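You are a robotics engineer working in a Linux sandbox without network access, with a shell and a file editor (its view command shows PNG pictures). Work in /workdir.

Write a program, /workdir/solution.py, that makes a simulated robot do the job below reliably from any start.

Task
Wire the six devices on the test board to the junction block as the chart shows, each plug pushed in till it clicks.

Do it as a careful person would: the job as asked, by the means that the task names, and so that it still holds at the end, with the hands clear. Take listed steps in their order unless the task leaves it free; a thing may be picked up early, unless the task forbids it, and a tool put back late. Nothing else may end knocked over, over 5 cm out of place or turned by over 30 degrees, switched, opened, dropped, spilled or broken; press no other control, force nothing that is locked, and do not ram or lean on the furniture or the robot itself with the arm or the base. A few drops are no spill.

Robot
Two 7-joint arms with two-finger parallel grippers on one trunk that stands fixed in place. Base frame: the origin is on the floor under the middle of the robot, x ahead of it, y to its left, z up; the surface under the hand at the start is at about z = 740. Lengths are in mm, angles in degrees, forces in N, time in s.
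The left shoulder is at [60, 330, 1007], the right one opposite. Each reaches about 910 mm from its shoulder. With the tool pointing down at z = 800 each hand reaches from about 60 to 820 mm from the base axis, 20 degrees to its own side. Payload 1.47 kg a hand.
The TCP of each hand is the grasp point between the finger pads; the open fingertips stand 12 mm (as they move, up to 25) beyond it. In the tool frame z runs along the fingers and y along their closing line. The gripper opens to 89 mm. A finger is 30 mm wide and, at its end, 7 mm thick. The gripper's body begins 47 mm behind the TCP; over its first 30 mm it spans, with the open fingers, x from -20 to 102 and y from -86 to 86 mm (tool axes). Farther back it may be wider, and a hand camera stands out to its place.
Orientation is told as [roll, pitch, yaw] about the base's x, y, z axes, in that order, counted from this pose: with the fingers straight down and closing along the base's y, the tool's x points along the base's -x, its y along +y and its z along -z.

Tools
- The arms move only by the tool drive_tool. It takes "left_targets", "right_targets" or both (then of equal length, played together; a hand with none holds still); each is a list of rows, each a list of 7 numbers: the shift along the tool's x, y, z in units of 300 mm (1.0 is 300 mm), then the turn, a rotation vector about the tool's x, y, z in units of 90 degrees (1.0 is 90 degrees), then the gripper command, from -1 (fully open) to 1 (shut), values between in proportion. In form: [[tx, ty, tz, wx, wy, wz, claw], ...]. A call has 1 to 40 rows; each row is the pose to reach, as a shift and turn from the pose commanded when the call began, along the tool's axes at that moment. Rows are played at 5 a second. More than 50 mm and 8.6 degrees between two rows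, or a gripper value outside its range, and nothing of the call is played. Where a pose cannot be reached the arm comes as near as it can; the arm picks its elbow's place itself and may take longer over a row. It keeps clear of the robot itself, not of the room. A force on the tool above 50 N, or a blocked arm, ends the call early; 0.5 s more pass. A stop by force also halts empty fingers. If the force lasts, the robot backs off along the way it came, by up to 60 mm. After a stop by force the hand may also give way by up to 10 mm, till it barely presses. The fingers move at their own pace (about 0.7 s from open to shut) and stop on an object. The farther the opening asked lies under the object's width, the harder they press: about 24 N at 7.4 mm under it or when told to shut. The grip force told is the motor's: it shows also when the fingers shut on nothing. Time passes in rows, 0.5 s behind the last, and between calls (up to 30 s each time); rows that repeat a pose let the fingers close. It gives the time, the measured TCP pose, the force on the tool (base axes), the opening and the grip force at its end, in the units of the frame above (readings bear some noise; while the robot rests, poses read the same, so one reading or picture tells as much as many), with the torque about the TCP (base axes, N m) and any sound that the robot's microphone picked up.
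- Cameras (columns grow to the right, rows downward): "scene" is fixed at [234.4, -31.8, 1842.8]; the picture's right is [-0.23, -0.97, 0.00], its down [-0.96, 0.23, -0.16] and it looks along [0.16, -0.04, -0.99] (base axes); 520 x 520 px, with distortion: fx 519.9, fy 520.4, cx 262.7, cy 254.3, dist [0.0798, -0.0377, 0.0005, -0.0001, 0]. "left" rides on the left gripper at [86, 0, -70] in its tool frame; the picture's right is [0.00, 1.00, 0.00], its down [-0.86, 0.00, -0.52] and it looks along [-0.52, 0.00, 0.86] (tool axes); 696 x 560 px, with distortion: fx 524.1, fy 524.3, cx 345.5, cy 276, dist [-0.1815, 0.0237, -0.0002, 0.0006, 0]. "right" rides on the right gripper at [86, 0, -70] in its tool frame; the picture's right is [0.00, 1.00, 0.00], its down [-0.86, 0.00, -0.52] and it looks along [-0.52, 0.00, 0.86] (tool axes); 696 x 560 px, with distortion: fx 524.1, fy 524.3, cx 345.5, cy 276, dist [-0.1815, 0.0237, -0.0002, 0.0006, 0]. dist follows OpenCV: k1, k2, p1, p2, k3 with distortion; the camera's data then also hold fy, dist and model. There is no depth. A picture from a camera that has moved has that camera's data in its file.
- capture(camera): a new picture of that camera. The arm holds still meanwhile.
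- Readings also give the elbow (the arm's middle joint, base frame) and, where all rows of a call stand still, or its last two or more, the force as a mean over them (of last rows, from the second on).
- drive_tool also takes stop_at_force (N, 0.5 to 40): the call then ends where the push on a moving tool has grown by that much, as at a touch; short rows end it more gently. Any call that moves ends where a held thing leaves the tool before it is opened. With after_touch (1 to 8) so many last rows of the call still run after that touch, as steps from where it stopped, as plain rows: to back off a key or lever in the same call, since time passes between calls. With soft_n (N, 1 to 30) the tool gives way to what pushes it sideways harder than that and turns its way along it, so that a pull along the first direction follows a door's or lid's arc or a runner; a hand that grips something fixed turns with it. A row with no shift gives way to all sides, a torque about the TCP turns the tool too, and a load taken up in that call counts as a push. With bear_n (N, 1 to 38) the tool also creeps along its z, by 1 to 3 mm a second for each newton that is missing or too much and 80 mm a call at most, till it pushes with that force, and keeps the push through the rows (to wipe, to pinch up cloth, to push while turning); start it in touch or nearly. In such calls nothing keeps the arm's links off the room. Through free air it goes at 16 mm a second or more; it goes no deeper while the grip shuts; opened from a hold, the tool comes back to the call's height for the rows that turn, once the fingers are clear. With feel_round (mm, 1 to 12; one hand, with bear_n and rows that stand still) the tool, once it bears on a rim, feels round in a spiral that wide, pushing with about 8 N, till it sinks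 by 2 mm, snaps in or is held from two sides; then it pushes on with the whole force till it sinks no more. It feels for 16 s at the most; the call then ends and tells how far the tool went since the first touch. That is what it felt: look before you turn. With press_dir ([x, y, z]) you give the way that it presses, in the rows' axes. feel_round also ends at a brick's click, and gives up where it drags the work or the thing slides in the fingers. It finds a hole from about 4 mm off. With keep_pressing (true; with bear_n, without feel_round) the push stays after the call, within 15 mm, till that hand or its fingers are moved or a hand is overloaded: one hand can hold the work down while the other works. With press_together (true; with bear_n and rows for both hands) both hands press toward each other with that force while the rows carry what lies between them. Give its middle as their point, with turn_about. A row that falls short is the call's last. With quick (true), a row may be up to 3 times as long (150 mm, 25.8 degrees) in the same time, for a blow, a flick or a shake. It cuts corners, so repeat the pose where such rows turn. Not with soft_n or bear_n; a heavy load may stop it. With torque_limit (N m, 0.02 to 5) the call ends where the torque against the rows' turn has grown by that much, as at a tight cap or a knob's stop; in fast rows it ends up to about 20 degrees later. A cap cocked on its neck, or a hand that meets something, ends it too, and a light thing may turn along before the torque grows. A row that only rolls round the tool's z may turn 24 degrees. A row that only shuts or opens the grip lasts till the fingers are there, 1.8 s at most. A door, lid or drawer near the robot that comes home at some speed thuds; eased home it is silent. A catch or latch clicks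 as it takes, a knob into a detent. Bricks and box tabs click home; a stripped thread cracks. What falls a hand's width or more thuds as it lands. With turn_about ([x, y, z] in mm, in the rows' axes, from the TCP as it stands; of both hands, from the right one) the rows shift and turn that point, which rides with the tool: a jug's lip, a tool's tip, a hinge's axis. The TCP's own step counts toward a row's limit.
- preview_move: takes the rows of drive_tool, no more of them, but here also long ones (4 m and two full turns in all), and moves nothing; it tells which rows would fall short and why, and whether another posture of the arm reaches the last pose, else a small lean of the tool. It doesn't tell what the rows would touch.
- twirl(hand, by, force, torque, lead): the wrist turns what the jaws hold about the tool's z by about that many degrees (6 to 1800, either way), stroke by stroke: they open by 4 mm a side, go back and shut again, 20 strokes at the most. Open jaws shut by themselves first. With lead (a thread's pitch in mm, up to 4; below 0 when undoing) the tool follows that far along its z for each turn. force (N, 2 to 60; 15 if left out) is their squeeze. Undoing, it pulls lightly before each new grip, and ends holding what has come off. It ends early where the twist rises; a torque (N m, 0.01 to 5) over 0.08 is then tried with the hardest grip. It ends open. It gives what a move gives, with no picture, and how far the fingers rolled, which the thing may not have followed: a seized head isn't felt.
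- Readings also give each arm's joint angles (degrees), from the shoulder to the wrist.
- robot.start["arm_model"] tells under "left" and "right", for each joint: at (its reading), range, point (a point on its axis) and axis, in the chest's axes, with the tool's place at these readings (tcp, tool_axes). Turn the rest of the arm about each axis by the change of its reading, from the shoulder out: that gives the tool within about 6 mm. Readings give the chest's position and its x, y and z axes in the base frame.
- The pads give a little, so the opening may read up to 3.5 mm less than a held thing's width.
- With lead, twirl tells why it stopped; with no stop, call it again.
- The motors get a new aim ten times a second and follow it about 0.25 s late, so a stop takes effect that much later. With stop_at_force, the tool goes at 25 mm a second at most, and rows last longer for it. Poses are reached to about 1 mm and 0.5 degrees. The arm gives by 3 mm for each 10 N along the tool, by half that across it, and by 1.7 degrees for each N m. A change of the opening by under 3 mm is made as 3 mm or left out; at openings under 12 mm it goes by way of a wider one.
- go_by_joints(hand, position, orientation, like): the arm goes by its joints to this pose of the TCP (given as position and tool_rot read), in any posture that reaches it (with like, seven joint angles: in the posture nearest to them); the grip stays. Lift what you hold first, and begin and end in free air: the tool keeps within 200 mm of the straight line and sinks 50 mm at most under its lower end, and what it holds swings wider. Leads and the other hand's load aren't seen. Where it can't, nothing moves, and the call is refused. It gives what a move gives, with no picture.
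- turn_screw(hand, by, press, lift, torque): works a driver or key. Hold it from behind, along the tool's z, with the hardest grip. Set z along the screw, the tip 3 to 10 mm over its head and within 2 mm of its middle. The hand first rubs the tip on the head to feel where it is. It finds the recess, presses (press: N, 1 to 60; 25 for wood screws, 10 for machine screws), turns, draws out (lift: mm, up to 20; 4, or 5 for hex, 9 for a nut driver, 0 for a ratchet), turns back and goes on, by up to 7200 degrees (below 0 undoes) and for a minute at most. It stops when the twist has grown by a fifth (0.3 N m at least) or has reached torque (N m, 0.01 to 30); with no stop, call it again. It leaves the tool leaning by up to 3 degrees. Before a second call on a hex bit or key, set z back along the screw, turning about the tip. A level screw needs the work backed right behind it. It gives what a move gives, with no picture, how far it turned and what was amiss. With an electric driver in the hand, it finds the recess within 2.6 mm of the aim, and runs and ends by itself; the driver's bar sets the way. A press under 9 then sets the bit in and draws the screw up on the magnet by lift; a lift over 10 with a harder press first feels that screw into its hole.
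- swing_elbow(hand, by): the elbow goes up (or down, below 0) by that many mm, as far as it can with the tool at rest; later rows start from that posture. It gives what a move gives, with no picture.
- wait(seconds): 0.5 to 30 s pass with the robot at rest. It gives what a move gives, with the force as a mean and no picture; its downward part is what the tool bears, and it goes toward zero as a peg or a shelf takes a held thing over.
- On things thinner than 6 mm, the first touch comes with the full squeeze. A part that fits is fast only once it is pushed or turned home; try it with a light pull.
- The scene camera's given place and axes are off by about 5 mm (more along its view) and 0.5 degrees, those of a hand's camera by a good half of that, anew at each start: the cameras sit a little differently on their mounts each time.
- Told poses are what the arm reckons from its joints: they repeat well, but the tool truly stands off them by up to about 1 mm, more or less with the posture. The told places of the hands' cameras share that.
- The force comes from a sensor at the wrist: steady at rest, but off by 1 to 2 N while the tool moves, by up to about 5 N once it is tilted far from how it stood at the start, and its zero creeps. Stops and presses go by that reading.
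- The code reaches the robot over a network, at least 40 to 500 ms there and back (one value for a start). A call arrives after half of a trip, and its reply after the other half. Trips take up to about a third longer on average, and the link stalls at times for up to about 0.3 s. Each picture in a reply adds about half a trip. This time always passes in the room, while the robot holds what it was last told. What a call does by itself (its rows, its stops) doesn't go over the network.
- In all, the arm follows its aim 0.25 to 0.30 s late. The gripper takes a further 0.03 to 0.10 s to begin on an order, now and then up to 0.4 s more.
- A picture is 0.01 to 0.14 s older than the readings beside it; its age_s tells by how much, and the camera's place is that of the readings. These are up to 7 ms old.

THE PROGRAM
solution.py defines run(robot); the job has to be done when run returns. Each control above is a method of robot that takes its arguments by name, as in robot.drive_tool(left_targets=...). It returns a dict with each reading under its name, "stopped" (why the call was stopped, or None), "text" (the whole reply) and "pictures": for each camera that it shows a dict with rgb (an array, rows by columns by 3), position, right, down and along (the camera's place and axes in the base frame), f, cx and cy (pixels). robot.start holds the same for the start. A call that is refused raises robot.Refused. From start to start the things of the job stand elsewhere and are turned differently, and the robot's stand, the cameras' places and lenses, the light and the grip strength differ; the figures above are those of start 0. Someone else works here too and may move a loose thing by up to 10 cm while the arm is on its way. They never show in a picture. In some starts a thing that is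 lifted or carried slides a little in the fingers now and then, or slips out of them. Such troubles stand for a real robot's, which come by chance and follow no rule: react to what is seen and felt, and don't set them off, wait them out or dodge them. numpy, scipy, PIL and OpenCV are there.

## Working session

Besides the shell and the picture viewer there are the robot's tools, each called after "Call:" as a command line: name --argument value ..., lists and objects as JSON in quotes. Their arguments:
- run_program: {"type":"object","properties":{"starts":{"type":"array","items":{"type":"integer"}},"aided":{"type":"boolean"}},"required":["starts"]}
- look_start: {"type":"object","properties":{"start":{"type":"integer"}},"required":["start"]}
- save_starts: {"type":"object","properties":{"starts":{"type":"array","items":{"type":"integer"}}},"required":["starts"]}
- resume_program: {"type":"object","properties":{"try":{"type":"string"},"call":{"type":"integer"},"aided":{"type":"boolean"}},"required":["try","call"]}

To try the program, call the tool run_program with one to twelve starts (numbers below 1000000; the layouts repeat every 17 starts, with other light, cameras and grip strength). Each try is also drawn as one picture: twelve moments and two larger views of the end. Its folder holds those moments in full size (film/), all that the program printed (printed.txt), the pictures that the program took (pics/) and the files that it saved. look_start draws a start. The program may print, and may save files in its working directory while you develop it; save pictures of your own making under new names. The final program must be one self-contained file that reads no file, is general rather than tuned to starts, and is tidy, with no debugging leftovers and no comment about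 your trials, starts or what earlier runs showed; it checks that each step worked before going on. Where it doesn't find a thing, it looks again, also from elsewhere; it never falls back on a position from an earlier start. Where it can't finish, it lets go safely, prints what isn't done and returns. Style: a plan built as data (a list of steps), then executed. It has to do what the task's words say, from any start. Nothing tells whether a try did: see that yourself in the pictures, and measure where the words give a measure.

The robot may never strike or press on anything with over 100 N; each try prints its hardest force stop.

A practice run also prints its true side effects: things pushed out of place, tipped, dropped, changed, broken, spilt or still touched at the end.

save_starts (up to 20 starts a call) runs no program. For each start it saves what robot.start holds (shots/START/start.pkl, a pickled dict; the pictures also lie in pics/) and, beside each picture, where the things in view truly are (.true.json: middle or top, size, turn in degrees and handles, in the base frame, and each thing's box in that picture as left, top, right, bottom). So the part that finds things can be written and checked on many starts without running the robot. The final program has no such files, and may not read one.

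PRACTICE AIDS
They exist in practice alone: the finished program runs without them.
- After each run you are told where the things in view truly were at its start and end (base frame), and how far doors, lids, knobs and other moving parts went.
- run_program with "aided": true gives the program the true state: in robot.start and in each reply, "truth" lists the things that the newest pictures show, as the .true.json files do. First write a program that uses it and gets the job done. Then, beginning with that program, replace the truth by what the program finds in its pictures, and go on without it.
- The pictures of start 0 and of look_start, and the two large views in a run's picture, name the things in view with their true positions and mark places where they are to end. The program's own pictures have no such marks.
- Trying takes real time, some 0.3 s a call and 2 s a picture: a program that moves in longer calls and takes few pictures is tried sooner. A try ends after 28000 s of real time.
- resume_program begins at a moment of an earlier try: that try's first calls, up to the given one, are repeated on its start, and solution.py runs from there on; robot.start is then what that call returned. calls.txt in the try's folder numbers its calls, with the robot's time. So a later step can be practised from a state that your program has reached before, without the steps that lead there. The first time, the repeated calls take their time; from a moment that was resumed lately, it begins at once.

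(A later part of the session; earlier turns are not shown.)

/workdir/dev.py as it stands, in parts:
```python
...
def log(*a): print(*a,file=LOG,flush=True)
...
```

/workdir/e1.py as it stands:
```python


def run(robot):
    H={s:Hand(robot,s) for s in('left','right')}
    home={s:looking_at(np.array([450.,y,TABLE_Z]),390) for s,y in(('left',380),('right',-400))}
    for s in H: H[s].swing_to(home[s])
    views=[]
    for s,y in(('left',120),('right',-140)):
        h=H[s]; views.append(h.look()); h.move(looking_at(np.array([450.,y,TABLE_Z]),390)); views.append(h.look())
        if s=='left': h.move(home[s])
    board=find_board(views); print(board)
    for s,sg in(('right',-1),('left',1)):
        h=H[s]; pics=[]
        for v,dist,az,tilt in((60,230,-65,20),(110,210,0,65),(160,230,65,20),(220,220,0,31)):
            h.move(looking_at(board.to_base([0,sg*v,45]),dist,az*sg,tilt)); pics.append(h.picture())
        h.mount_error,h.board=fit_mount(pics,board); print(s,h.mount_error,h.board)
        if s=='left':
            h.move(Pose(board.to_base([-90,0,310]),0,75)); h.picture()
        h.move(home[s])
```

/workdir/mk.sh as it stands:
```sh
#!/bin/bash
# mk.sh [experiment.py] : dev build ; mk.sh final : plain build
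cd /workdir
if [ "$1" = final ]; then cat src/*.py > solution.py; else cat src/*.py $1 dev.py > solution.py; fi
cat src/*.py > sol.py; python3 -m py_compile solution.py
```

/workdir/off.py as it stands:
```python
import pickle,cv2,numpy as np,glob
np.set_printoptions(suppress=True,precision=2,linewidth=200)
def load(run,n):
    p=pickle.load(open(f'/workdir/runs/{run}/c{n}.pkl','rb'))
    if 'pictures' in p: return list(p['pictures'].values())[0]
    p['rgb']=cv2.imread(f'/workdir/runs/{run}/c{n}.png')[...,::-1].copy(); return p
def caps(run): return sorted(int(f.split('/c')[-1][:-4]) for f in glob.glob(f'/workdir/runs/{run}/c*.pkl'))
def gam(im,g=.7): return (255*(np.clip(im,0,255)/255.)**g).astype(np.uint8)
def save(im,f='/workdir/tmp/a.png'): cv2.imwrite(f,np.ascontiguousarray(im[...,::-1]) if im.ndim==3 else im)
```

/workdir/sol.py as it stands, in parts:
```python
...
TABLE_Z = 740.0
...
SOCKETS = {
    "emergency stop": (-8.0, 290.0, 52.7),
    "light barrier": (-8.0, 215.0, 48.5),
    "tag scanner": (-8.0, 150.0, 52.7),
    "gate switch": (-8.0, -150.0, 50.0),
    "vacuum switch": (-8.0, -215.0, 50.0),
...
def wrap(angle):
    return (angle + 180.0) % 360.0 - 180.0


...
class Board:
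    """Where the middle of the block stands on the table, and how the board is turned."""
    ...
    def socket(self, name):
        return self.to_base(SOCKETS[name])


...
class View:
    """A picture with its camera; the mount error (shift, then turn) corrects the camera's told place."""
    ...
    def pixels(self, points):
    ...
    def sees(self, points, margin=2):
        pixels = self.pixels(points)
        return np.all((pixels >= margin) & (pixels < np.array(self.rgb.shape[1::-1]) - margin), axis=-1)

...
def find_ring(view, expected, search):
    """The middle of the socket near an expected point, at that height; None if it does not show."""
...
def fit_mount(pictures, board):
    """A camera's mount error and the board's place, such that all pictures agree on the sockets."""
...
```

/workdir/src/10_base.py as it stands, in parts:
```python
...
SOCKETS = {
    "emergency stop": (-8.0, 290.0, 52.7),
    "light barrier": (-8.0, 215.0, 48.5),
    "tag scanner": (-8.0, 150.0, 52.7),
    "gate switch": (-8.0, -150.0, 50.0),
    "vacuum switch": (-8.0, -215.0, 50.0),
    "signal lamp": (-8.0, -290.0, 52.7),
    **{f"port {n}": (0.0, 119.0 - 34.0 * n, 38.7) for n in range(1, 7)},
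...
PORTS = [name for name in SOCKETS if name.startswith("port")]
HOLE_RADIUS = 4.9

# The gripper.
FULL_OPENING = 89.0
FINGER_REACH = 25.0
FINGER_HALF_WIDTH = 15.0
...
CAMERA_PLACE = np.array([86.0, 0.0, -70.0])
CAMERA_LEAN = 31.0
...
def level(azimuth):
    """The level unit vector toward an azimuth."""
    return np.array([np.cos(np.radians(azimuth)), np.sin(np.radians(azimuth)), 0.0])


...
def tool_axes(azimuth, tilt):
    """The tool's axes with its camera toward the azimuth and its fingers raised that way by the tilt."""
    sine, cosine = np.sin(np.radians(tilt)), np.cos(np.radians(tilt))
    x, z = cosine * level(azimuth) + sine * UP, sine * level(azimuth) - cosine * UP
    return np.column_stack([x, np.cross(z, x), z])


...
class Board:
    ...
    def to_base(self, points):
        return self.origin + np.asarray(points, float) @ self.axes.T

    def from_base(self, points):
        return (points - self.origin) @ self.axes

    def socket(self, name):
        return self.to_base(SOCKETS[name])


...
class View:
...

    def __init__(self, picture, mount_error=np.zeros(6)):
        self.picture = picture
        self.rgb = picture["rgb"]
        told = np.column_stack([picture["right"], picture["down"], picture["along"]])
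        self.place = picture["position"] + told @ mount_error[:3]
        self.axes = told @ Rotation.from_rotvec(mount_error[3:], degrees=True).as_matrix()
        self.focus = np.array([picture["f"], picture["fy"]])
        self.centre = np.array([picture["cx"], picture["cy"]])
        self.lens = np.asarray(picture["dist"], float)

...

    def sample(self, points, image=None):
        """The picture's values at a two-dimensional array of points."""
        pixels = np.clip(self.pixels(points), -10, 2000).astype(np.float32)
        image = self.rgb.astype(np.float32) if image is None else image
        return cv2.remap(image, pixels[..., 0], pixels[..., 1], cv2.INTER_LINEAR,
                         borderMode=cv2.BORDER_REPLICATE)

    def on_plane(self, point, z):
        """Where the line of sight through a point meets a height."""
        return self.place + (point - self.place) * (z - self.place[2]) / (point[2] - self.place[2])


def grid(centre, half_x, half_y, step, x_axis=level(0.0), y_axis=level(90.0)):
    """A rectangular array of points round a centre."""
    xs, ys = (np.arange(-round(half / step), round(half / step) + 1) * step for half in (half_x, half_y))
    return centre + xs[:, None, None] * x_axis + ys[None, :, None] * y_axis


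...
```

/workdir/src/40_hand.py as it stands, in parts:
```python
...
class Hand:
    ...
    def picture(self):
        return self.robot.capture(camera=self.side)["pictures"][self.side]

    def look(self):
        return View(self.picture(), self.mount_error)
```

Call:
run_program --starts '[1,4,6,14]' --aided true

```text
start 1: the program ran to its end; ended at 50 s after 29 calls; force stops 0; side effects: none; picture: runs/006_start1/film.png
truly, at the start (base frame, mm): yellow lead middle [379.0, 338.0, 743.0]; yellow plug middle [322.0, 459.0, 747.0], turned 17.0 degrees; yellow plug middle [362.0, 471.0, 747.0], turned -164.0 degrees; grey lead middle [296.0, -19.0, 743.0]; grey plug middle [294.0, 115.0, 747.0], turned 172.0 degrees; grey plug middle [335.0, 109.0, 747.0], turned 170.0 degrees; grey lead middle [317.0, -315.0, 743.0]; grey plug middle [300.0, -182.0, 747.0], turned 178.0 degrees; grey plug middle [342.0, -183.0, 747.0], turned 177.0 degrees; yellow lead middle [449.0, 339.0, 745.0]; yellow plug middle [452.0, 433.0, 747.0], turned 40.0 degrees; yellow plug middle [485.0, 458.0, 747.0], turned -143.0 degrees; grey lead middle [381.0, -81.0, 744.0]; grey plug middle [373.0, 27.0, 747.0], turned 146.0 degrees; grey plug middle [408.0, 4.0, 747.0], turned -33.0 degrees; grey lead middle [430.0, -298.0, 743.0]
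truly, at the end (base frame, mm): yellow lead middle [379.0, 338.0, 743.0]; yellow plug middle [322.0, 459.0, 747.0], turned 17.0 degrees; yellow plug middle [362.0, 471.0, 747.0], turned -164.0 degrees; grey lead middle [296.0, -19.0, 743.0]; grey plug middle [294.0, 115.0, 747.0], turned 172.0 degrees; grey plug middle [335.0, 109.0, 747.0], turned 170.0 degrees; grey lead middle [317.0, -315.0, 743.0]; grey plug middle [300.0, -182.0, 747.0], turned 178.0 degrees; grey plug middle [342.0, -183.0, 747.0], turned 177.0 degrees; yellow lead middle [449.0, 339.0, 745.0]; yellow plug middle [452.0, 433.0, 747.0], turned 40.0 degrees; yellow plug middle [485.0, 458.0, 747.0], turned -143.0 degrees; grey lead middle [381.0, -81.0, 744.0]; grey plug middle [373.0, 27.0, 747.0], turned 146.0 degrees; grey plug middle [408.0, 4.0, 747.0], turned -33.0 degrees; grey lead middle [430.0, -298.0, 743.0]
Board(origin=array([519.,   1., 740.]), yaw=np.float64(-1.0))
right [-1.7 -1.  -5.8  0.2  0.9 -0.5] Board(origin=array([516.9,   1.9, 741.5]), yaw=np.float64(0.4255894677609023))
left [-1.1  1.7 -4.9 -0.   0.  -0.2] Board(origin=array([518.5,   0.9, 741.3]), yaw=np.float64(0.0787115951408261))

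start 4: the program ran to its end; ended at 55 s after 29 calls; force stops 0; side effects: none; picture: runs/006_start4/film.png
truly, at the start (base frame, mm): yellow lead middle [441.0, 249.0, 743.0]; yellow plug middle [398.0, 376.0, 747.0], turned 10.0 degrees; yellow plug middle [440.0, 383.0, 747.0], turned -171.0 degrees; grey lead middle [457.0, -12.0, 743.0]; grey plug middle [371.0, 91.0, 747.0], turned -149.0 degrees; grey plug middle [407.0, 113.0, 747.0], turned -150.0 degrees; grey lead middle [430.0, -320.0, 746.0]; grey plug middle [388.0, -194.0, 747.0], turned -161.0 degrees; grey plug middle [412.0, -190.0, 748.0], turned -156.0 degrees; yellow lead middle [540.0, 373.0, 743.0]; yellow plug middle [597.0, 475.0, 747.0], turned -13.0 degrees; yellow plug middle [638.0, 465.0, 747.0], turned 166.0 degrees; grey lead middle [511.0, -58.0, 745.0]; grey plug middle [501.0, 66.0, 747.0], turned -180.0 degrees; grey plug middle [543.0, 66.0, 747.0], turned 179.0 degrees; grey lead middle [461.0, -291.0, 745.0]
truly, at the end (base frame, mm): yellow lead middle [441.0, 249.0, 743.0]; grey lead middle [457.0, -12.0, 743.0]; grey plug middle [371.0, 91.0, 747.0], turned -149.0 degrees; grey plug middle [407.0, 113.0, 747.0], turned -150.0 degrees; grey lead middle [430.0, -320.0, 746.0]; grey plug middle [388.0, -194.0, 747.0], turned -161.0 degrees; grey plug middle [412.0, -190.0, 748.0], turned -156.0 degrees; yellow lead middle [540.0, 373.0, 743.0]; yellow plug middle [597.0, 475.0, 747.0], turned -13.0 degrees; yellow plug middle [638.0, 465.0, 747.0], turned 166.0 degrees; grey lead middle [511.0, -58.0, 745.0]; grey plug middle [501.0, 66.0, 747.0], turned -180.0 degrees; grey plug middle [543.0, 66.0, 747.0], turned 179.0 degrees; grey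 lead middle [461.0, -291.0, 745.0]; grey plug middle [495.0, -157.0, 747.0], turned 157.0 degrees; grey plug middle [532.0, -183.0, 747.0], turned -21.0 degrees
Board(origin=array([618.,  53., 740.]), yaw=np.float64(0.0))
right [-3.3  0.2 -4.4 -0.2  1.   0.2] Board(origin=array([617.2,  50.6, 741.3]), yaw=np.float64(0.21134079149516077))
left [ 1.2 -1.7  1.7 -0.3  0.2 -0.2] Board(origin=array([618.3,  51.3, 740.7]), yaw=np.float64(0.2690906463585807))

start 6: the program ran to its end; ended at 51 s after 29 calls; force stops 0; side effects: none; picture: runs/006_start6/film.png
truly, at the start (base frame, mm): yellow lead middle [251.0, 175.0, 743.0]; yellow plug middle [272.0, 307.0, 747.0], turned -19.0 degrees; yellow plug middle [312.0, 294.0, 747.0], turned -19.0 degrees; grey lead middle [324.0, -135.0, 743.0]; grey plug middle [286.0, -7.0, 747.0], turned -172.0 degrees; grey plug middle [327.0, -1.0, 747.0], turned -174.0 degrees; grey lead middle [346.0, -336.0, 743.0]; grey plug middle [290.0, -215.0, 747.0], turned -164.0 degrees; grey plug middle [330.0, -203.0, 747.0], turned -165.0 degrees; yellow lead middle [424.0, 237.0, 743.0]; yellow plug middle [404.0, 345.0, 747.0], turned 32.0 degrees; yellow plug middle [405.0, 371.0, 747.0], turned 51.0 degrees; grey lead middle [404.0, -80.0, 743.0]; grey plug middle [406.0, 51.0, 747.0], turned 177.0 degrees; grey plug middle [447.0, 49.0, 747.0], turned -1.0 degrees; grey lead middle [420.0, -320.0, 744.0]
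truly, at the end (base frame, mm): yellow lead middle [251.0, 175.0, 743.0]; yellow plug middle [272.0, 307.0, 747.0], turned -19.0 degrees; yellow plug middle [312.0, 294.0, 747.0], turned -19.0 degrees; grey lead middle [324.0, -135.0, 743.0]; grey plug middle [286.0, -7.0, 747.0], turned -172.0 degrees; grey plug middle [327.0, -1.0, 747.0], turned -174.0 degrees; grey lead middle [346.0, -336.0, 743.0]; grey plug middle [290.0, -215.0, 747.0], turned -164.0 degrees; grey plug middle [330.0, -203.0, 747.0], turned -165.0 degrees; yellow lead middle [424.0, 237.0, 743.0]; yellow plug middle [404.0, 345.0, 747.0], turned 32.0 degrees; yellow plug middle [405.0, 371.0, 747.0], turned 51.0 degrees; grey lead middle [404.0, -80.0, 743.0]; grey plug middle [406.0, 51.0, 747.0], turned 177.0 degrees; grey plug middle [447.0, 49.0, 747.0], turned -1.0 degrees; grey lead middle [420.0, -320.0, 744.0]
Board(origin=array([517.,   0., 740.]), yaw=np.float64(-1.0))
right [ 0.2  1.4 -4.7  0.2  0.5  0.3] Board(origin=array([517.8,  -0.7, 740.9]), yaw=np.float64(-0.05186101574993088))
left [ 2.3  5.3 -0.2  0.1 -0.3  0.1] Board(origin=array([518.1,  -2. , 742.2]), yaw=np.float64(-0.21562921106458924))

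start 14: the program ran to its end; ended at 55 s after 29 calls; force stops 0; side effects: none; picture: runs/006_start14/film.png
truly, at the start (base frame, mm): yellow lead middle [316.0, 98.0, 743.0]; yellow plug middle [332.0, 231.0, 747.0], turned -16.0 degrees; yellow plug middle [372.0, 220.0, 747.0], turned 164.0 degrees; grey lead middle [414.0, -152.0, 748.0]; grey plug middle [339.0, -42.0, 747.0], turned -158.0 degrees; grey plug middle [378.0, -27.0, 747.0], turned -158.0 degrees; grey lead middle [359.0, -491.0, 756.0]; grey plug middle [323.0, -363.0, 747.0], turned -165.0 degrees; grey plug middle [361.0, -359.0, 748.0], turned -175.0 degrees; yellow lead middle [491.0, 185.0, 743.0]; yellow plug middle [547.0, 257.0, 747.0], turned 7.0 degrees; yellow plug middle [589.0, 261.0, 747.0], turned -176.0 degrees; grey lead middle [383.0, -249.0, 743.0]; grey plug middle [415.0, -118.0, 747.0], turned 157.0 degrees; grey plug middle [453.0, -134.0, 747.0], turned 145.0 degrees; grey lead middle [468.0, -530.0, 746.0]
truly, at the end (base frame, mm): yellow lead middle [316.0, 98.0, 743.0]; yellow plug middle [332.0, 231.0, 747.0], turned -16.0 degrees; yellow plug middle [372.0, 220.0, 747.0], turned 164.0 degrees; grey lead middle [414.0, -152.0, 748.0]; grey plug middle [339.0, -42.0, 747.0], turned -158.0 degrees; grey plug middle [378.0, -27.0, 747.0], turned -158.0 degrees; grey lead middle [359.0, -491.0, 756.0]; grey plug middle [323.0, -363.0, 747.0], turned -165.0 degrees; grey plug middle [361.0, -359.0, 748.0], turned -175.0 degrees; yellow lead middle [491.0, 185.0, 743.0]; yellow plug middle [547.0, 257.0, 747.0], turned 7.0 degrees; yellow plug middle [589.0, 261.0, 747.0], turned -176.0 degrees; grey lead middle [383.0, -249.0, 743.0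]; grey plug middle [415.0, -118.0, 747.0], turned 157.0 degrees; grey plug middle [453.0, -134.0, 747.0], turned 145.0 degrees; grey lead middle [468.0, -530.0, 746.0]
Board(origin=array([ 567., -153.,  740.]), yaw=np.float64(-1.0))
right [-3.8 -1.1 -4.9  0.   0.6 -0. ] Board(origin=array([ 568.8, -150.1,  740.8]), yaw=np.float64(-0.03006583830991841))
left [-0.8  3.   3.7  0.1 -0.2 -0. ] Board(origin=array([ 568.2, -150.9,  741.5]), yaw=np.float64(-0.047600216483588226))
```

```bash
cd /workdir; cut -c1-190 runs/006_start4/log.txt | grep -v capture; cat > t2.py <<'E'
from sol import *
from off import *
import sol
allS=[]
for s,o in((1,(518,1)),(4,(618,51)),(6,(518,-1)),(14,(568,-150))):
    run=f'006_start{s}'; C=caps(run); P=[load(run,n) for n in C]
    for cam in('left','right'):
        pics=[p for p in P if p['cam']==cam]
        me,b=fit_mount(pics[2:6],Board(np.array([*o,740.]),0))
        obs=[]
        for i,p in enumerate(pics[:6]):
            v=View(p,me)
            for k,n in enumerate(SOCKETS):
                r=find_ring(v,b.socket(n),4)
                if r is not None: obs.append((i,k,v.pixels(r)))
        ks=[k for k in range(12) if sum(o[1]==k for o in obs)>=3]; obs=[o for o in obs if o[1] in ks]
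        X0=np.array([b.socket(list(SOCKETS)[k]) for k in ks])
        def f(x):
            V=[View(p,x[:6]) for p in pics]; X=x[6:].reshape(-1,3)
            return np.concatenate([V[i].pixels(X[ks.index(k)])-u for i,k,u in obs]+[x[:6]/[10,10,10,1,1,1]])
        r=least_squares(f,np.r_[me,X0.ravel()],loss='soft_l1',f_scale=.5)
        X=np.full((12,3),np.nan); X[ks]=r.x[6:].reshape(-1,3)-[*o,740]; allS.append(X)
        print(s,cam,me,r.x[:6],np.std(r.fun).round(2),len(obs))
A=np.array(allS); print(np.c_[np.nanmean(A,0),np.nanstd(A,0)])
E
python3 t2.py
```

```text
1 swing_to<run L t3 [ 412.4  380.3 1025.2] [  0  31 180] F [-1.1  0.2  0.4] w 88.8 j [ -8 -48  -2 158   5  40 -13] 
2 swing_to<run R t7 [ 412.3 -399.9 1025.3] [   0   31 -180] F [ 0.1 -0.4 -0.1] w 88.8 j [-11 -47  -3 157   7  40 -18] 
4 run<run L t9 [ 412.6  119.3 1025. ] [  0  31 180] F [-0.9  0.3  0.2] w 88.8 j [ -4 -39  38 146  10  40  27] 
6 run<run L t12 [ 412.4  380.1 1026. ] [  0  31 180] F [-0.5  0.   0.6] w 88.8 j [ -8 -48  -3 158   5  40 -13] 
8 run<run R t15 [ 412.8 -140.4 1025.7] [   0   31 -180] F [ 0.3 -0.1 -0.1] w 88.8 j [ -5 -42  36 148  13  40  22] 
10 run<run R t19 [613.2 -19.  916. ] [   0   20 -115] F [ 0.  -0.6 -0.3] w 88.8 j [  0  27  31 100  -2  41 -38] 
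12 run<run R t22 [527.8 -56.9 851.9] [  0  65 180] F [ 0.3 -0.8 -0.1] w 88.8 j [ 50  37   3 133  58 -60 -11] 
14 run<run R t27 [613.5 -95.6 915.8] [  0  20 115] F [ 0.7 -0.4 -0.6] w 88.8 j [ 80  66 -85  85  47  78  64] 
16 run<run R t30 [ 580.7 -167.7  900.4] [   0   31 -180] F [ 0.4 -0.5 -0.6] w 88.8 j [100  41 -82 129  65  28 -24] 
18 run<run R t34 [ 412.3 -400.1 1026.2] [  0  31 180] F [ 0.4 -0.6 -0.5] w 88.8 j [ 127   54 -150  154   48   56  -49] 
19 run<run L t37 [613.6 124.9 915.6] [  0  20 115] F [-0.6  0.2  0.1] w 88.8 j [ 22  17  -6 108  24  44 -65] 
21 run<run L t42 [528.4 163.4 852.3] [  0  65 180] F [-2.   0.  -0.3] w 88.8 j [ 17  34  22 148  39 -72 -10] 
23 run<run L t46 [612.9 202.1 916.5] [   0   20 -115] F [-0.5 -0.5  0.2] w 88.8 j [ 14  64  35  33 129 -90 -82] 
25 run<run L t49 [580.7 273.3 901.7] [   0   31 -180] F [-1.3  0.1  0.7] w 88.8 j [ -23   20   44  111  134  -31 -129] 
27 run<run L t52 [ 528.3   52.3 1050.6] [  0  75 180] F [-2.  -0.1 -0.8] w 88.8 j [ 21  17  39 128  69 -67 -41] 
29 run<run L t55 [ 412.1  379.1 1025.7] [  0  31 180] F [-1.  -0.2  0.2] w 88.8 j [  53  -34  -39  130  144  -50 -150] 
1 left [-1.09  1.74 -4.87 -0.04  0.   -0.22] [-0.93  1.42 -5.03 -0.11 -0.03 -0.17] 0.18 29
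1 right [-1.67 -0.98 -5.78  0.22  0.92 -0.47] [ 0.2  -1.49 -4.06  0.09  0.52 -0.19] 0.28 29
4 left [ 1.24 -1.68  1.7  -0.32  0.18 -0.19] [ 0.82 -1.12  2.   -0.18  0.3  -0.05] 0.34 30
4 right [-3.26  0.19 -4.38 -0.17  0.97  0.16] [-0.2   0.05 -1.19 -0.24  0.25  0.27] 0.35 25
6 left [ 2.27  5.28 -0.24  0.11 -0.27  0.13] [ 1.51  4.76  1.01 -0.07 -0.09  0.01] 0.44 29
6 right [ 0.25  1.43 -4.74  0.17  0.51  0.29] [ 2.68  1.75 -2.21  0.25 -0.11  0.14] 0.22 28
14 left [-0.78  2.99  3.68  0.11 -0.2  -0.03] [-0.85  3.29  3.69  0.18 -0.19 -0.06] 0.1 21
14 right [-3.79 -1.12 -4.94  0.    0.64 -0.03] [-0.86 -1.45 -3.12 -0.04 -0.07 -0.05] 0.11 30
[[  -7.87  289.79   53.21    0.77    0.39    0.33]
 [  -7.77  214.57   49.76    0.53    0.48    0.23]
 [  -7.83  149.57   54.04    0.37    0.53    0.32]
 [  -8.04 -150.33   45.95    0.46    0.4     0.32]
 [  -7.95 -215.33   44.41    0.44    0.47    0.33]
 [  -8.02 -290.13   43.96    0.43    0.41    0.75]
 [   0.17   84.62   40.14    0.25    0.52    0.53]
 [   0.16   50.68   40.15    0.15    0.5     0.68]
 [   0.     16.64   40.06    0.48    0.52    0.64]
 [  -0.03  -17.27   40.11    0.5     0.48    0.73]
 [  -0.14  -51.4    40.08    0.58    0.52    0.45]
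 [  -0.08  -85.36   39.99    0.52    0.48    0.28]]
```

```bash
cd /workdir; python3 - <<'E'
import re
s=open('src/10_base.py').read()
for a,b in (('290.0, 52.7),\n    "light','290.0, 53.2),\n    "light'),('215.0, 48.5','215.0, 49.8'),('150.0, 52.7','150.0, 54.0'),('-150.0, 50.0','-150.0, 46.0'),('-215.0, 50.0','-215.0, 44.3'),('-290.0, 52.7','-290.0, 44.0'),('38.7','40.0')): s=s.replace(a,b)
open('src/10_base.py','w').write(s)
E
./mk.sh e1.py; cat > t3.py <<'E'
from sol import *
from off import *
p=load('002_start0',1); v=View(p,np.array([3.65,-.64,2.59,.39,.08,-.4]))
d=level(80); a=gam(v.sample(grid(np.array([433,334,747.5]),15,40,.1,level(170),d)))
for k in range(0,801,50): a[:12+8*(k%100==0),k]=255
run='006_start6'; P=[load(run,n) for n in caps(run)]; pics=[p for p in P if p['cam']=='left']
me,b=fit_mount(pics[2:6],Board(np.array([518,0,740.]),0)); print(me,b)
v=View(pics[6],me); 
c=gam(pics[6]['rgb'])
v=View(pics[1],me)
o=gam(v.sample(grid(b.to_base([0,150,10]),100,200,.5,level(180),level(-90))))
for k in range(0,801,100): o[:12,k]=255
for k in range(0,401,40): o[k,:12]=255
save(np.hstack([np.vstack([a,o]),np.vstack([c,np.zeros((142,696,3),np.uint8)])]))
E
python3 t3.py
```

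```text
[ 2.22  5.17 -0.07  0.08 -0.25  0.14] Board(origin=array([518.04,  -1.94, 740.91]), yaw=np.float64(-0.22665446914645485))
```

View /workdir/tmp/a.png

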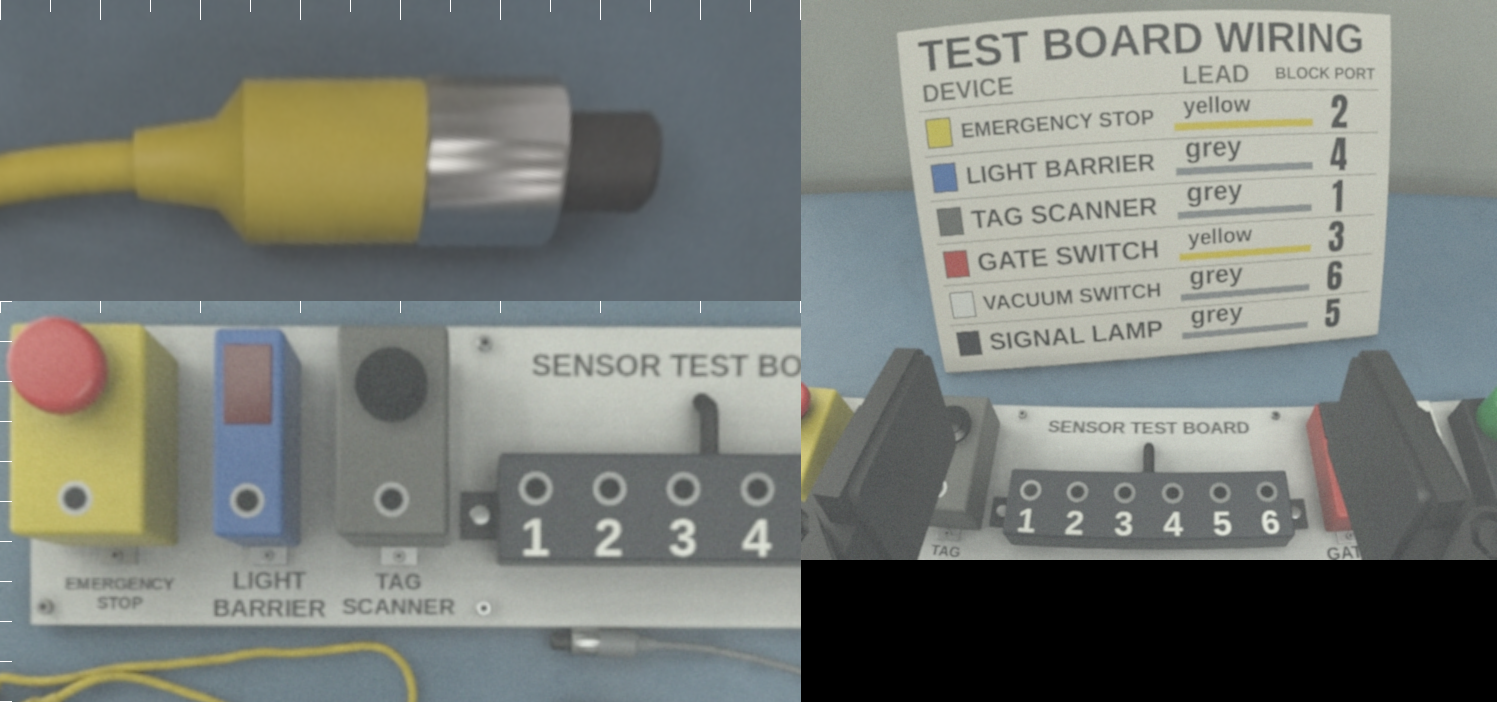

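```bash
cd /workdir
cat > src/20_plugs.py <<'E'


# ---------------------------------------------------------------- plugs on the table

PLUG_RADIUS = 7.5
PLUG_HALF_LENGTH = 25.0
NOSE_LENGTH = 9.0
# A plug from its boot to its nose: distance from its middle, and radius there.
PLUG_OUTLINE = np.array([(-26.0, 3.2), (-18.0, 4.5), (-15.5, 7.5), (16.0, 7.5), (16.1, 4.5), (25.0, 4.5)])
PLUG_Z = TABLE_Z + PLUG_RADIUS


@dataclass
class Plug:
    """A plug lying on the table; its nose points toward the azimuth."""
    middle: np.ndarray
    azimuth: float
    colour: str
    score: float

    def lies_as(self, other, distance=8.0, angle=15.0):
        return (np.linalg.norm(self.middle - other.middle) < distance
                and abs(wrap(self.azimuth - other.azimuth)) < angle)


class TableView:
    """What a view shows of the blue table: how far each pixel is covered, and how dark it is."""

    def __init__(self, view):
        self.view = view
        self.rgb = cv2.GaussianBlur(view.rgb.astype(np.float32), (0, 0), 0.9)
        light = self.rgb.mean(axis=-1) + 1.0
        blue = (self.rgb[..., 2] - self.rgb[..., 0]) / (3.0 * light)
        counts, edges = np.histogram(blue, np.arange(-0.05, 0.25, 0.004))
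        counts = ndimage.gaussian_filter1d(counts / blue.size, 1.5)
        peaks = np.flatnonzero((counts == ndimage.maximum_filter1d(counts, 11)) & (counts > 0.012))
        mat_blue = edges[peaks[-1]] + 0.002 if len(peaks) else 1.0
        self.cover = np.clip((mat_blue - 0.012 - blue) / 0.055, 0.0, 1.0).astype(np.float32)
        mat = (self.cover < 0.3).astype(np.float32)
        mat_light = cv2.blur(light * mat, (121, 121)) / (cv2.blur(mat, (121, 121)) + 1e-3)
        self.dark = np.clip((1.0 - light / (mat_light + 1.0)) / 0.35, -1.0, 1.0).astype(np.float32)

    def covered(self, points):
        return self.view.sample(points, self.cover)

    def beyond_outline(self, along, across, middle, azimuth):
        """How far points of the plug's plane lie outside its outline as the camera sees it."""
        sight = middle - self.view.place
        lean_along, lean_across = (sight @ level(azimuth + turn) / sight[2] for turn in (0.0, 90.0))
        across = np.abs(across) / np.hypot(1.0, lean_across)
        beyond = np.inf
        for share in (-0.9, -0.5, 0.0, 0.5, 0.9):
            place = along - share * lean_along * np.interp(along, *PLUG_OUTLINE.T)
            side = across - np.interp(place, *PLUG_OUTLINE.T) * np.sqrt(1.0 - share ** 2)
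            shoulder = np.minimum(place - 16.0, across - 4.5)
            beyond = np.minimum(beyond, np.max([side, place - PLUG_HALF_LENGTH,
                                                np.where(place > 16.0, shoulder, side)], axis=0))
        return beyond

    def fit_plug(self, middle, azimuth):
        """The plug that best explains the picture near a guess; None if it is no plug."""
        along, across = grid(np.zeros(3), 30, 14, 0.7).transpose(2, 0, 1)[:2]
        beyond = self.beyond_outline(along, across, middle, azimuth)
        edge = -np.tanh(beyond / 0.8) * (np.abs(beyond) < 3.0) * (along > -24.0)

        def laid(values):
            return grid(middle + [values[0], values[1], 0.0], 30, 14, 0.7,
                        level(azimuth + 3.0 * values[2]), level(azimuth + 3.0 * values[2] + 90.0))

        best = minimize(lambda values: -np.sum(edge * self.covered(laid(values))), np.zeros(3),
                        method="Nelder-Mead", options={"initial_simplex": 1.5 * np.eye(4, 3), "xatol": 0.1,
                                                       "fatol": 1.0, "maxfev": 120}).x
        points = laid(best)
        if not self.view.sees(points[beyond < 1.0]).all():
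            return None
        cover, dark = self.covered(points), self.view.sample(points, self.dark)
        inside, round_it = beyond < -1.5, (beyond > 1.5) & (beyond < 4.0) & (along > -24.0)
        nose, body = inside & (along > 19.0), inside & (along > -14.0) & (along < 0.0)
        score = cover[inside].mean() - cover[round_it].mean()
        if (score < 0.45 or cover[body].mean() < 0.6 or cover[nose].mean() < 0.4
                or dark[nose].mean() < max(0.3, dark[body].mean() + 0.2)):
            return None
        red, green, blue = np.median(self.view.sample(points, self.rgb)[body], axis=0)
        colour = "yellow" if blue < 0.35 * (red + green) else "grey"
        return Plug(middle + [best[0], best[1], 0.0], wrap(azimuth + 3.0 * best[2]), colour, score)

    def plugs(self, centre, half_x, half_y):
        """The plugs in a rectangle of the table."""
        step = 1.5
        points = grid(np.append(centre[:2], PLUG_Z), half_x + 30, half_y + 30, step)
        cover, dark = self.covered(points), self.view.sample(points, self.dark)
        offsets, azimuths, scores = grid(np.zeros(3), 33, 33, step), np.arange(-180.0, 180.0, 10.0), []
        for azimuth in azimuths:
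            along, across = offsets @ level(azimuth), np.abs(offsets @ level(azimuth + 90.0))
            beyond = np.maximum(across - np.interp(along, *PLUG_OUTLINE.T), along - PLUG_HALF_LENGTH)
            inside, round_it = (beyond < -1.0) & (along > -24.0), (beyond > 2.0) & (beyond < 5.0) & (along > -24.0)
            nose, body = inside & (along > 17.0), inside & (along < 0.0)
            shape, shade = inside / inside.sum() - round_it / round_it.sum(), nose / nose.sum() - body / body.sum()
            scores.append(cv2.filter2D(cover, -1, shape) + 0.2 * cv2.filter2D(dark * cover, -1, shade))
        score, turn = np.max(scores, axis=0) * self.view.sees(points), np.argmax(scores, axis=0)
        found = []
        for i, j in np.argwhere((score == ndimage.maximum_filter(score, 7)) & (score > 0.5)):
            plug = self.fit_plug(points[i, j], azimuths[turn[i, j]])
            if plug is not None:
                found.append(plug)
        return distinct(found)


def distinct(plugs):
    """Of sightings of one plug, keep the best."""
    kept = []
    for plug in sorted(plugs, key=lambda plug: -plug.score):
        if not any(plug.lies_as(other, 12.0, 181.0) for other in kept):
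            kept.append(plug)
    return kept
E
./mk.sh e1.py; cat > t4.py <<'E'
from sol import *
from off import *
import json,time
out=[]
for s,o in((1,(518,1)),(4,(618,51)),(6,(518,-1)),(14,(568,-150))):
    run=f'006_start{s}'; P=[load(run,n) for n in caps(run)]
    T=[t for t in json.load(open(f'shots/{s}/pics/000_scene.true.json'))['things'] if 'plug' in t['name']]
    F=[]
    for cam in('left','right'):
        pics=[p for p in P if p['cam']==cam]
        me,b=fit_mount(pics[2:6],Board(np.array([*o,740.]),0))
        for p in pics[:2]:
            t=time.time(); v=View(p,me); tv=TableView(v); f=tv.plugs(v.place,230,280); F+=f
            im=gam(p['rgb'])
            for g in f:
                a,c=v.pixels(np.array([g.middle,g.middle+30*level(g.azimuth)])).astype(int); cv2.arrowedLine(im,tuple(a),tuple(c),(255,0,0),2)
            out.append(cv2.resize(im,None,fx=.55,fy=.55,interpolation=cv2.INTER_AREA))
    D=distinct(F); print(s,len(F),len(D),round(time.time()-t,1))
    for g in D:
        t=min(T,key=lambda t:np.linalg.norm(g.middle-t['centre'])); e=(g.middle-t['centre'])
        print('  ',g.colour,round(g.score,2),(np.array([e@level(g.azimuth),e@level(g.azimuth+90),(g.azimuth-t['yaw'])%180-90]).round(1) if np.linalg.norm(e)<10 else ('extra',g.middle.round())),end=';')
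    print()
save(np.vstack([np.hstack([out[4*i+j] for j in(0,1,3,2)]) for i in range(4)]))
E
python3 t4.py
```

```text
1 20 14 1.2
   grey 0.95 [0.9 1.1 4.5];   yellow 0.91 [-0.2 -1.6  0.8];   grey 0.91 [-0.1 -0.2  0.4];   grey 0.89 [ 0.  -0.  -0.7];   grey 0.89 [0.  0.1 0.4];   grey 0.89 [ 0.5 -1.2  0.8];   yellow 0.85 [-0.  -0.8 -2.6];   yellow 0.84 [-0.4 -0.8 -1.3];   grey 0.83 ('extra', array([ 395., -172.,  748.]));   grey 0.83 [ 0.4 -0.8  2.5];   yellow 0.81 [ 0.5  0.1 -3. ];   grey 0.77 ('extra', array([ 435., -160.,  748.]));   grey 0.52 ('extra', array([ 458., -316.,  748.]));   grey 0.5 ('extra', array([ 475., -327.,  748.]));
4 19 12 1.1
   grey 0.99 [-0.1  0.5 -1.1];   grey 0.98 [-0.4 -0.2 -0.5];   grey 0.98 ('extra', array([ 531., -182.,  748.]));   yellow 0.96 [-1.8  2.1 -1.1];   yellow 0.95 [-1.4  2.5 -0.3];   grey 0.93 [-0.9  0.6  0.4];   grey 0.93 [-1.   0.4 -5. ];   grey 0.92 [ 0.5 -0.1  1.3];   yellow 0.9 [0.5 1.3 1.3];   grey 0.87 ('extra', array([ 494., -157.,  748.]));   yellow 0.84 [ 0.3  1.1 -0.6];   grey 0.69 [ 0.1 -0.2 -0.8];
6 24 17 1.4
   grey 0.95 [-2.2  0.7  0.6];   grey 0.93 [-1.   1.5  0.8];   grey 0.87 [-1.3  1.3  1.9];   yellow 0.86 [-2.1 -0.9 -1.3];   grey 0.84 ('extra', array([ 404., -195.,  748.]));   yellow 0.82 [-2.6 -0.7 -0.4];   grey 0.82 [-1.8  0.4 -1.2];   grey 0.79 [-1.9 -0.3  1.9];   yellow 0.7 [-2.9 -2.   1. ];   grey 0.66 ('extra', array([ 445., -189.,  748.]));   yellow 0.62 ('extra', array([430., 303., 748.]));   grey 0.53 [-1.6  0.5 -0.4];   grey 0.51 ('extra', array([584., 221., 748.]));   yellow 0.51 [-2.4  0.  -4.5];   grey 0.51 ('extra', array([ 472., -330.,  748.]));   grey 0.48 ('extra', array([396., 364., 748.]));   grey 0.47 ('extra', array([ 455., -323.,  748.]));
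14 18 13 1.4
   grey 0.98 [-0.3 -0.2  0.3];   grey 0.95 [-1.2 -0.4  0.4];   grey 0.92 ('extra', array([ 439., -406.,  748.]));   yellow 0.92 [-3.2  0.2 -0.2];   yellow 0.91 [-2.9 -0.2 -3.2];   yellow 0.91 [-2.4 -0.2 -0.6];   yellow 0.9 [-1.8  0.4 -0.4];   grey 0.89 [-1.2 -0.5  1.1];   grey 0.86 [-1.3 -0.3  1.6];   grey 0.85 [-2.7 -0.4 -0.3];   grey 0.82 [-0.6 -0.9 12.7];   grey 0.56 ('extra', array([ 496., -400.,  748.]));   grey 0.46 ('extra', array([ 367., -563.,  748.]));
```

View /workdir/tmp/a.png

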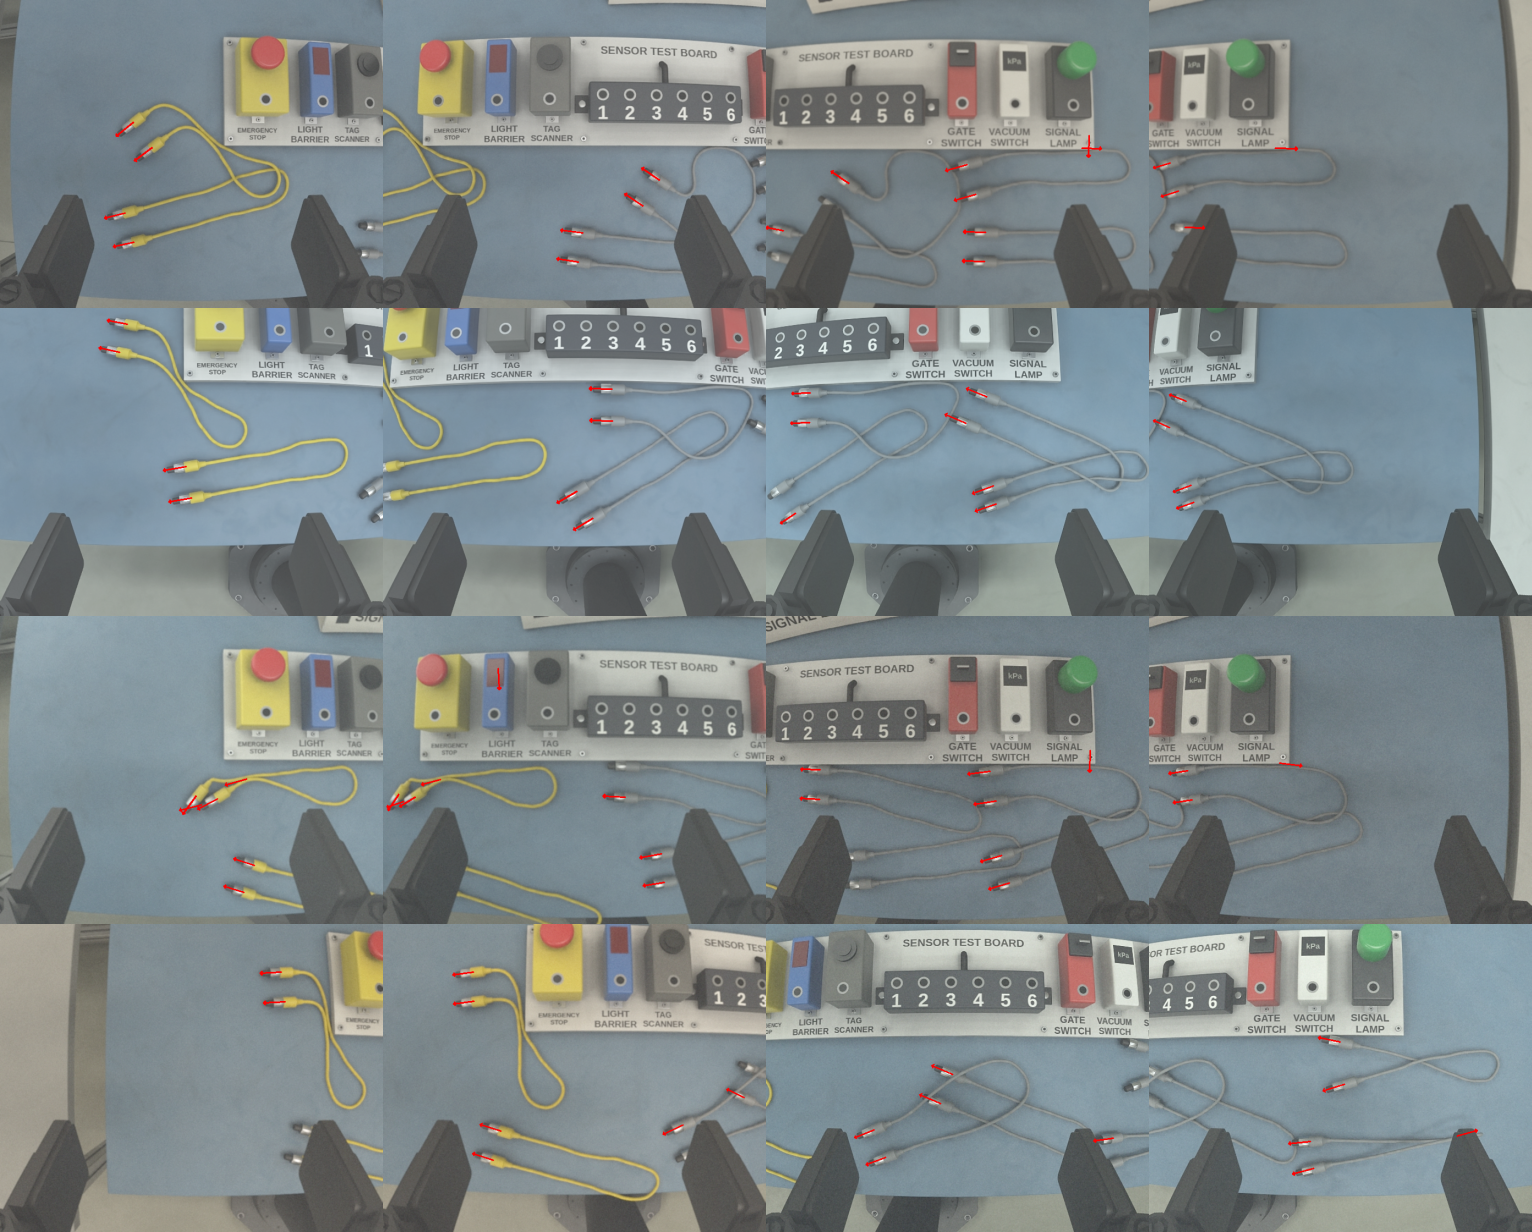

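```bash
cd /workdir; python3 - <<'E'
s=open('src/10_base.py').read()
s=s.replace('''    def __init__(self, picture, mount_error=np.zeros(6)):
        self.picture = picture
        self.rgb = picture["rgb"]
''','''    def __init__(self, picture, mount_error=np.zeros(6), opening=FULL_OPENING):
        self.rgb, self.opening = picture["rgb"], opening
''')
s=s.replace('''    def sample(self, points, image=None):''','''    def shows(self, points):
        """Which points are in the picture and not behind the fingers."""
        right, down, along = np.moveaxis((points - self.place) @ self.axes, -1, 0)
        sine, cosine = np.sin(np.radians(CAMERA_LEAN)), np.cos(np.radians(CAMERA_LEAN))
        inward, outward = cosine * down + sine * along, cosine * along - sine * down
        to_tips = (FINGER_REACH + 5.0 - CAMERA_PLACE[2]) / np.maximum(outward, 1e-6)
        to_far_side = (CAMERA_PLACE[0] + FINGER_HALF_WIDTH + 5.0) / np.maximum(inward, 1e-6)
        hidden = ((to_tips * inward > CAMERA_PLACE[0] - FINGER_HALF_WIDTH - 3.0)
                  & (np.abs(right) * np.minimum(to_tips, to_far_side) > self.opening / 2 - 5.0))
        return self.sees(points) & ~hidden

    def sample(self, points, image=None):''')
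s=s.replace('''    def socket(self, name):''','''    def spans(self, points, margin=0.0):
        """Which points lie over the board's plate, or within a margin of it."""
        ahead, left, _ = np.moveaxis(self.from_base(points), -1, 0)
        return (ahead > PLATE_FRONT - margin) & (ahead < PLATE_BACK + margin) & (np.abs(left) < PLATE_END + margin)

    def socket(self, name):''')
s=s.replace('HOLE_RADIUS = 4.9\n','HOLE_RADIUS = 4.9\nPLATE_FRONT, PLATE_BACK, PLATE_END = -62.0, 88.0, 335.0\n')
s=s.replace('''    def on_plane(self, point, z):
        """Where the line of sight through a point meets a height."""
        return self.place + (point - self.place) * (z - self.place[2]) / (point[2] - self.place[2])

''','')
s=s.replace('borderMode=cv2.BORDER_REPLICATE)\n\n\ndef','borderMode=cv2.BORDER_REPLICATE)\n\n\ndef')
open('src/10_base.py','w').write(s)
s=open('src/20_plugs.py').read()
s=s.replace("if not self.view.sees(points[beyond < 1.0]).all():","if not self.view.shows(points[beyond < 1.0]).all():")
s=s.replace('''    def plugs(self, centre, half_x, half_y):
        """The plugs in a rectangle of the table."""''','''    def plugs(self, board, centre, half_x, half_y):
        """The plugs in a rectangle of the table, off the board."""''')
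s=s.replace("score, turn = np.max(scores, axis=0) * self.view.sees(points), np.argmax(scores, axis=0)","score = np.max(scores, axis=0) * (self.view.shows(points) & ~board.spans(points, 5.0))\n        turn = np.argmax(scores, axis=0)")
s=s.replace("            if plug is not None:\n","            if plug is not None and not board.spans(plug.middle, 5.0):\n")
open('src/20_plugs.py','w').write(s)
s=open('src/40_hand.py').read()
s=s.replace("View(self.picture(), self.mount_error)","View(self.picture(), self.mount_error, self.opening)")
open('src/40_hand.py','w').write(s)
E
cat > src/30_chart.py <<'E'


# ---------------------------------------------------------------- the chart

CHART_WIDTH, CHART_HEIGHT, CHART_LEAN = 420.0, 297.0, 30.0


def find_chart(view, board):
    """The middle of the chart's foot on the table, and the way that its back faces; None if not seen."""
    step = 2.0
    points = grid(board.to_base([PLATE_BACK + 140.0, 0.0, 2.0]), 130, 560, step)
    cover = (TableView(view).covered(points) - 0.5) * view.shows(points)
    offsets = grid(np.zeros(3), 130, 250, step)
    best_score, best = 0.9, None
    for facing in np.arange(-30.0, 30.1, 1.0):
        behind, aside = offsets @ level(facing), np.abs(offsets @ level(facing + 90.0)) - CHART_WIDTH / 2
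        paper = (behind > 0.0) & (behind < 10.0) & (aside < 0.0)
        before = (behind < 0.0) & (behind > -10.0) & (aside < 0.0)
        ends = (behind > 2.0) & (behind < 10.0) & (np.abs(aside) < 20.0)
        kernel = paper / paper.sum() - before / before.sum() - 0.5 * np.sign(aside) * ends / ends.sum()
        score = cv2.filter2D(cover, -1, kernel, borderType=cv2.BORDER_CONSTANT)
        spot = np.unravel_index(score.argmax(), score.shape)
        if score[spot] > best_score:
            best_score, best = score[spot], (points[spot], facing)
    return best


def chart_points(foot, facing):
    """The chart's face as an upright array of points, one for each mm."""
    rise = tool_axes(facing, 180.0 - CHART_LEAN)[:, 2]
    return grid(foot + rise * CHART_HEIGHT / 2, CHART_HEIGHT / 2, CHART_WIDTH / 2, 1.0, -rise, level(facing - 90.0))
E
./mk.sh e1.py; cat > t5.py <<'E'
from sol import *
from off import *
import json,time
out=[]
for s,o in((1,(518,1)),(4,(618,51)),(6,(518,-1)),(14,(568,-150))):
    run=f'006_start{s}'; P=[load(run,n) for n in caps(run)]
    pics=[p for p in P if p['cam']=='left']
    me,b=fit_mount(pics[2:6],Board(np.array([*o,740.]),0))
    v=View(pics[6],me); t=time.time(); c=find_chart(v,b); print(c,b.from_base(c[0]),time.time()-t)
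    out.append(gam(v.sample(chart_points(*c))))
im=gam(pics[6]['rgb']); pts=grid(np.array([600,-150,740.]),300,400,4).reshape(-1,3); u=v.pixels(pts[v.sees(pts)&~v.shows(pts)]).astype(int); im[u[:,1],u[:,0]]=(255,0,0)
m=np.vstack([np.hstack(out[:2]),np.hstack(out[2:])])
save(np.hstack([m,cv2.resize(im,(696,m.shape[0]))]))
E
python3 t5.py
```

```text
Traceback (most recent call last):
  File "/workdir/t5.py", line 9, in <module>
    v=View(pics[6],me); t=time.time(); c=find_chart(v,b); print(c,b.from_base(c[0]),time.time()-t)
                                                                              ~^^^
TypeError: 'NoneType' object is not subscriptable
```

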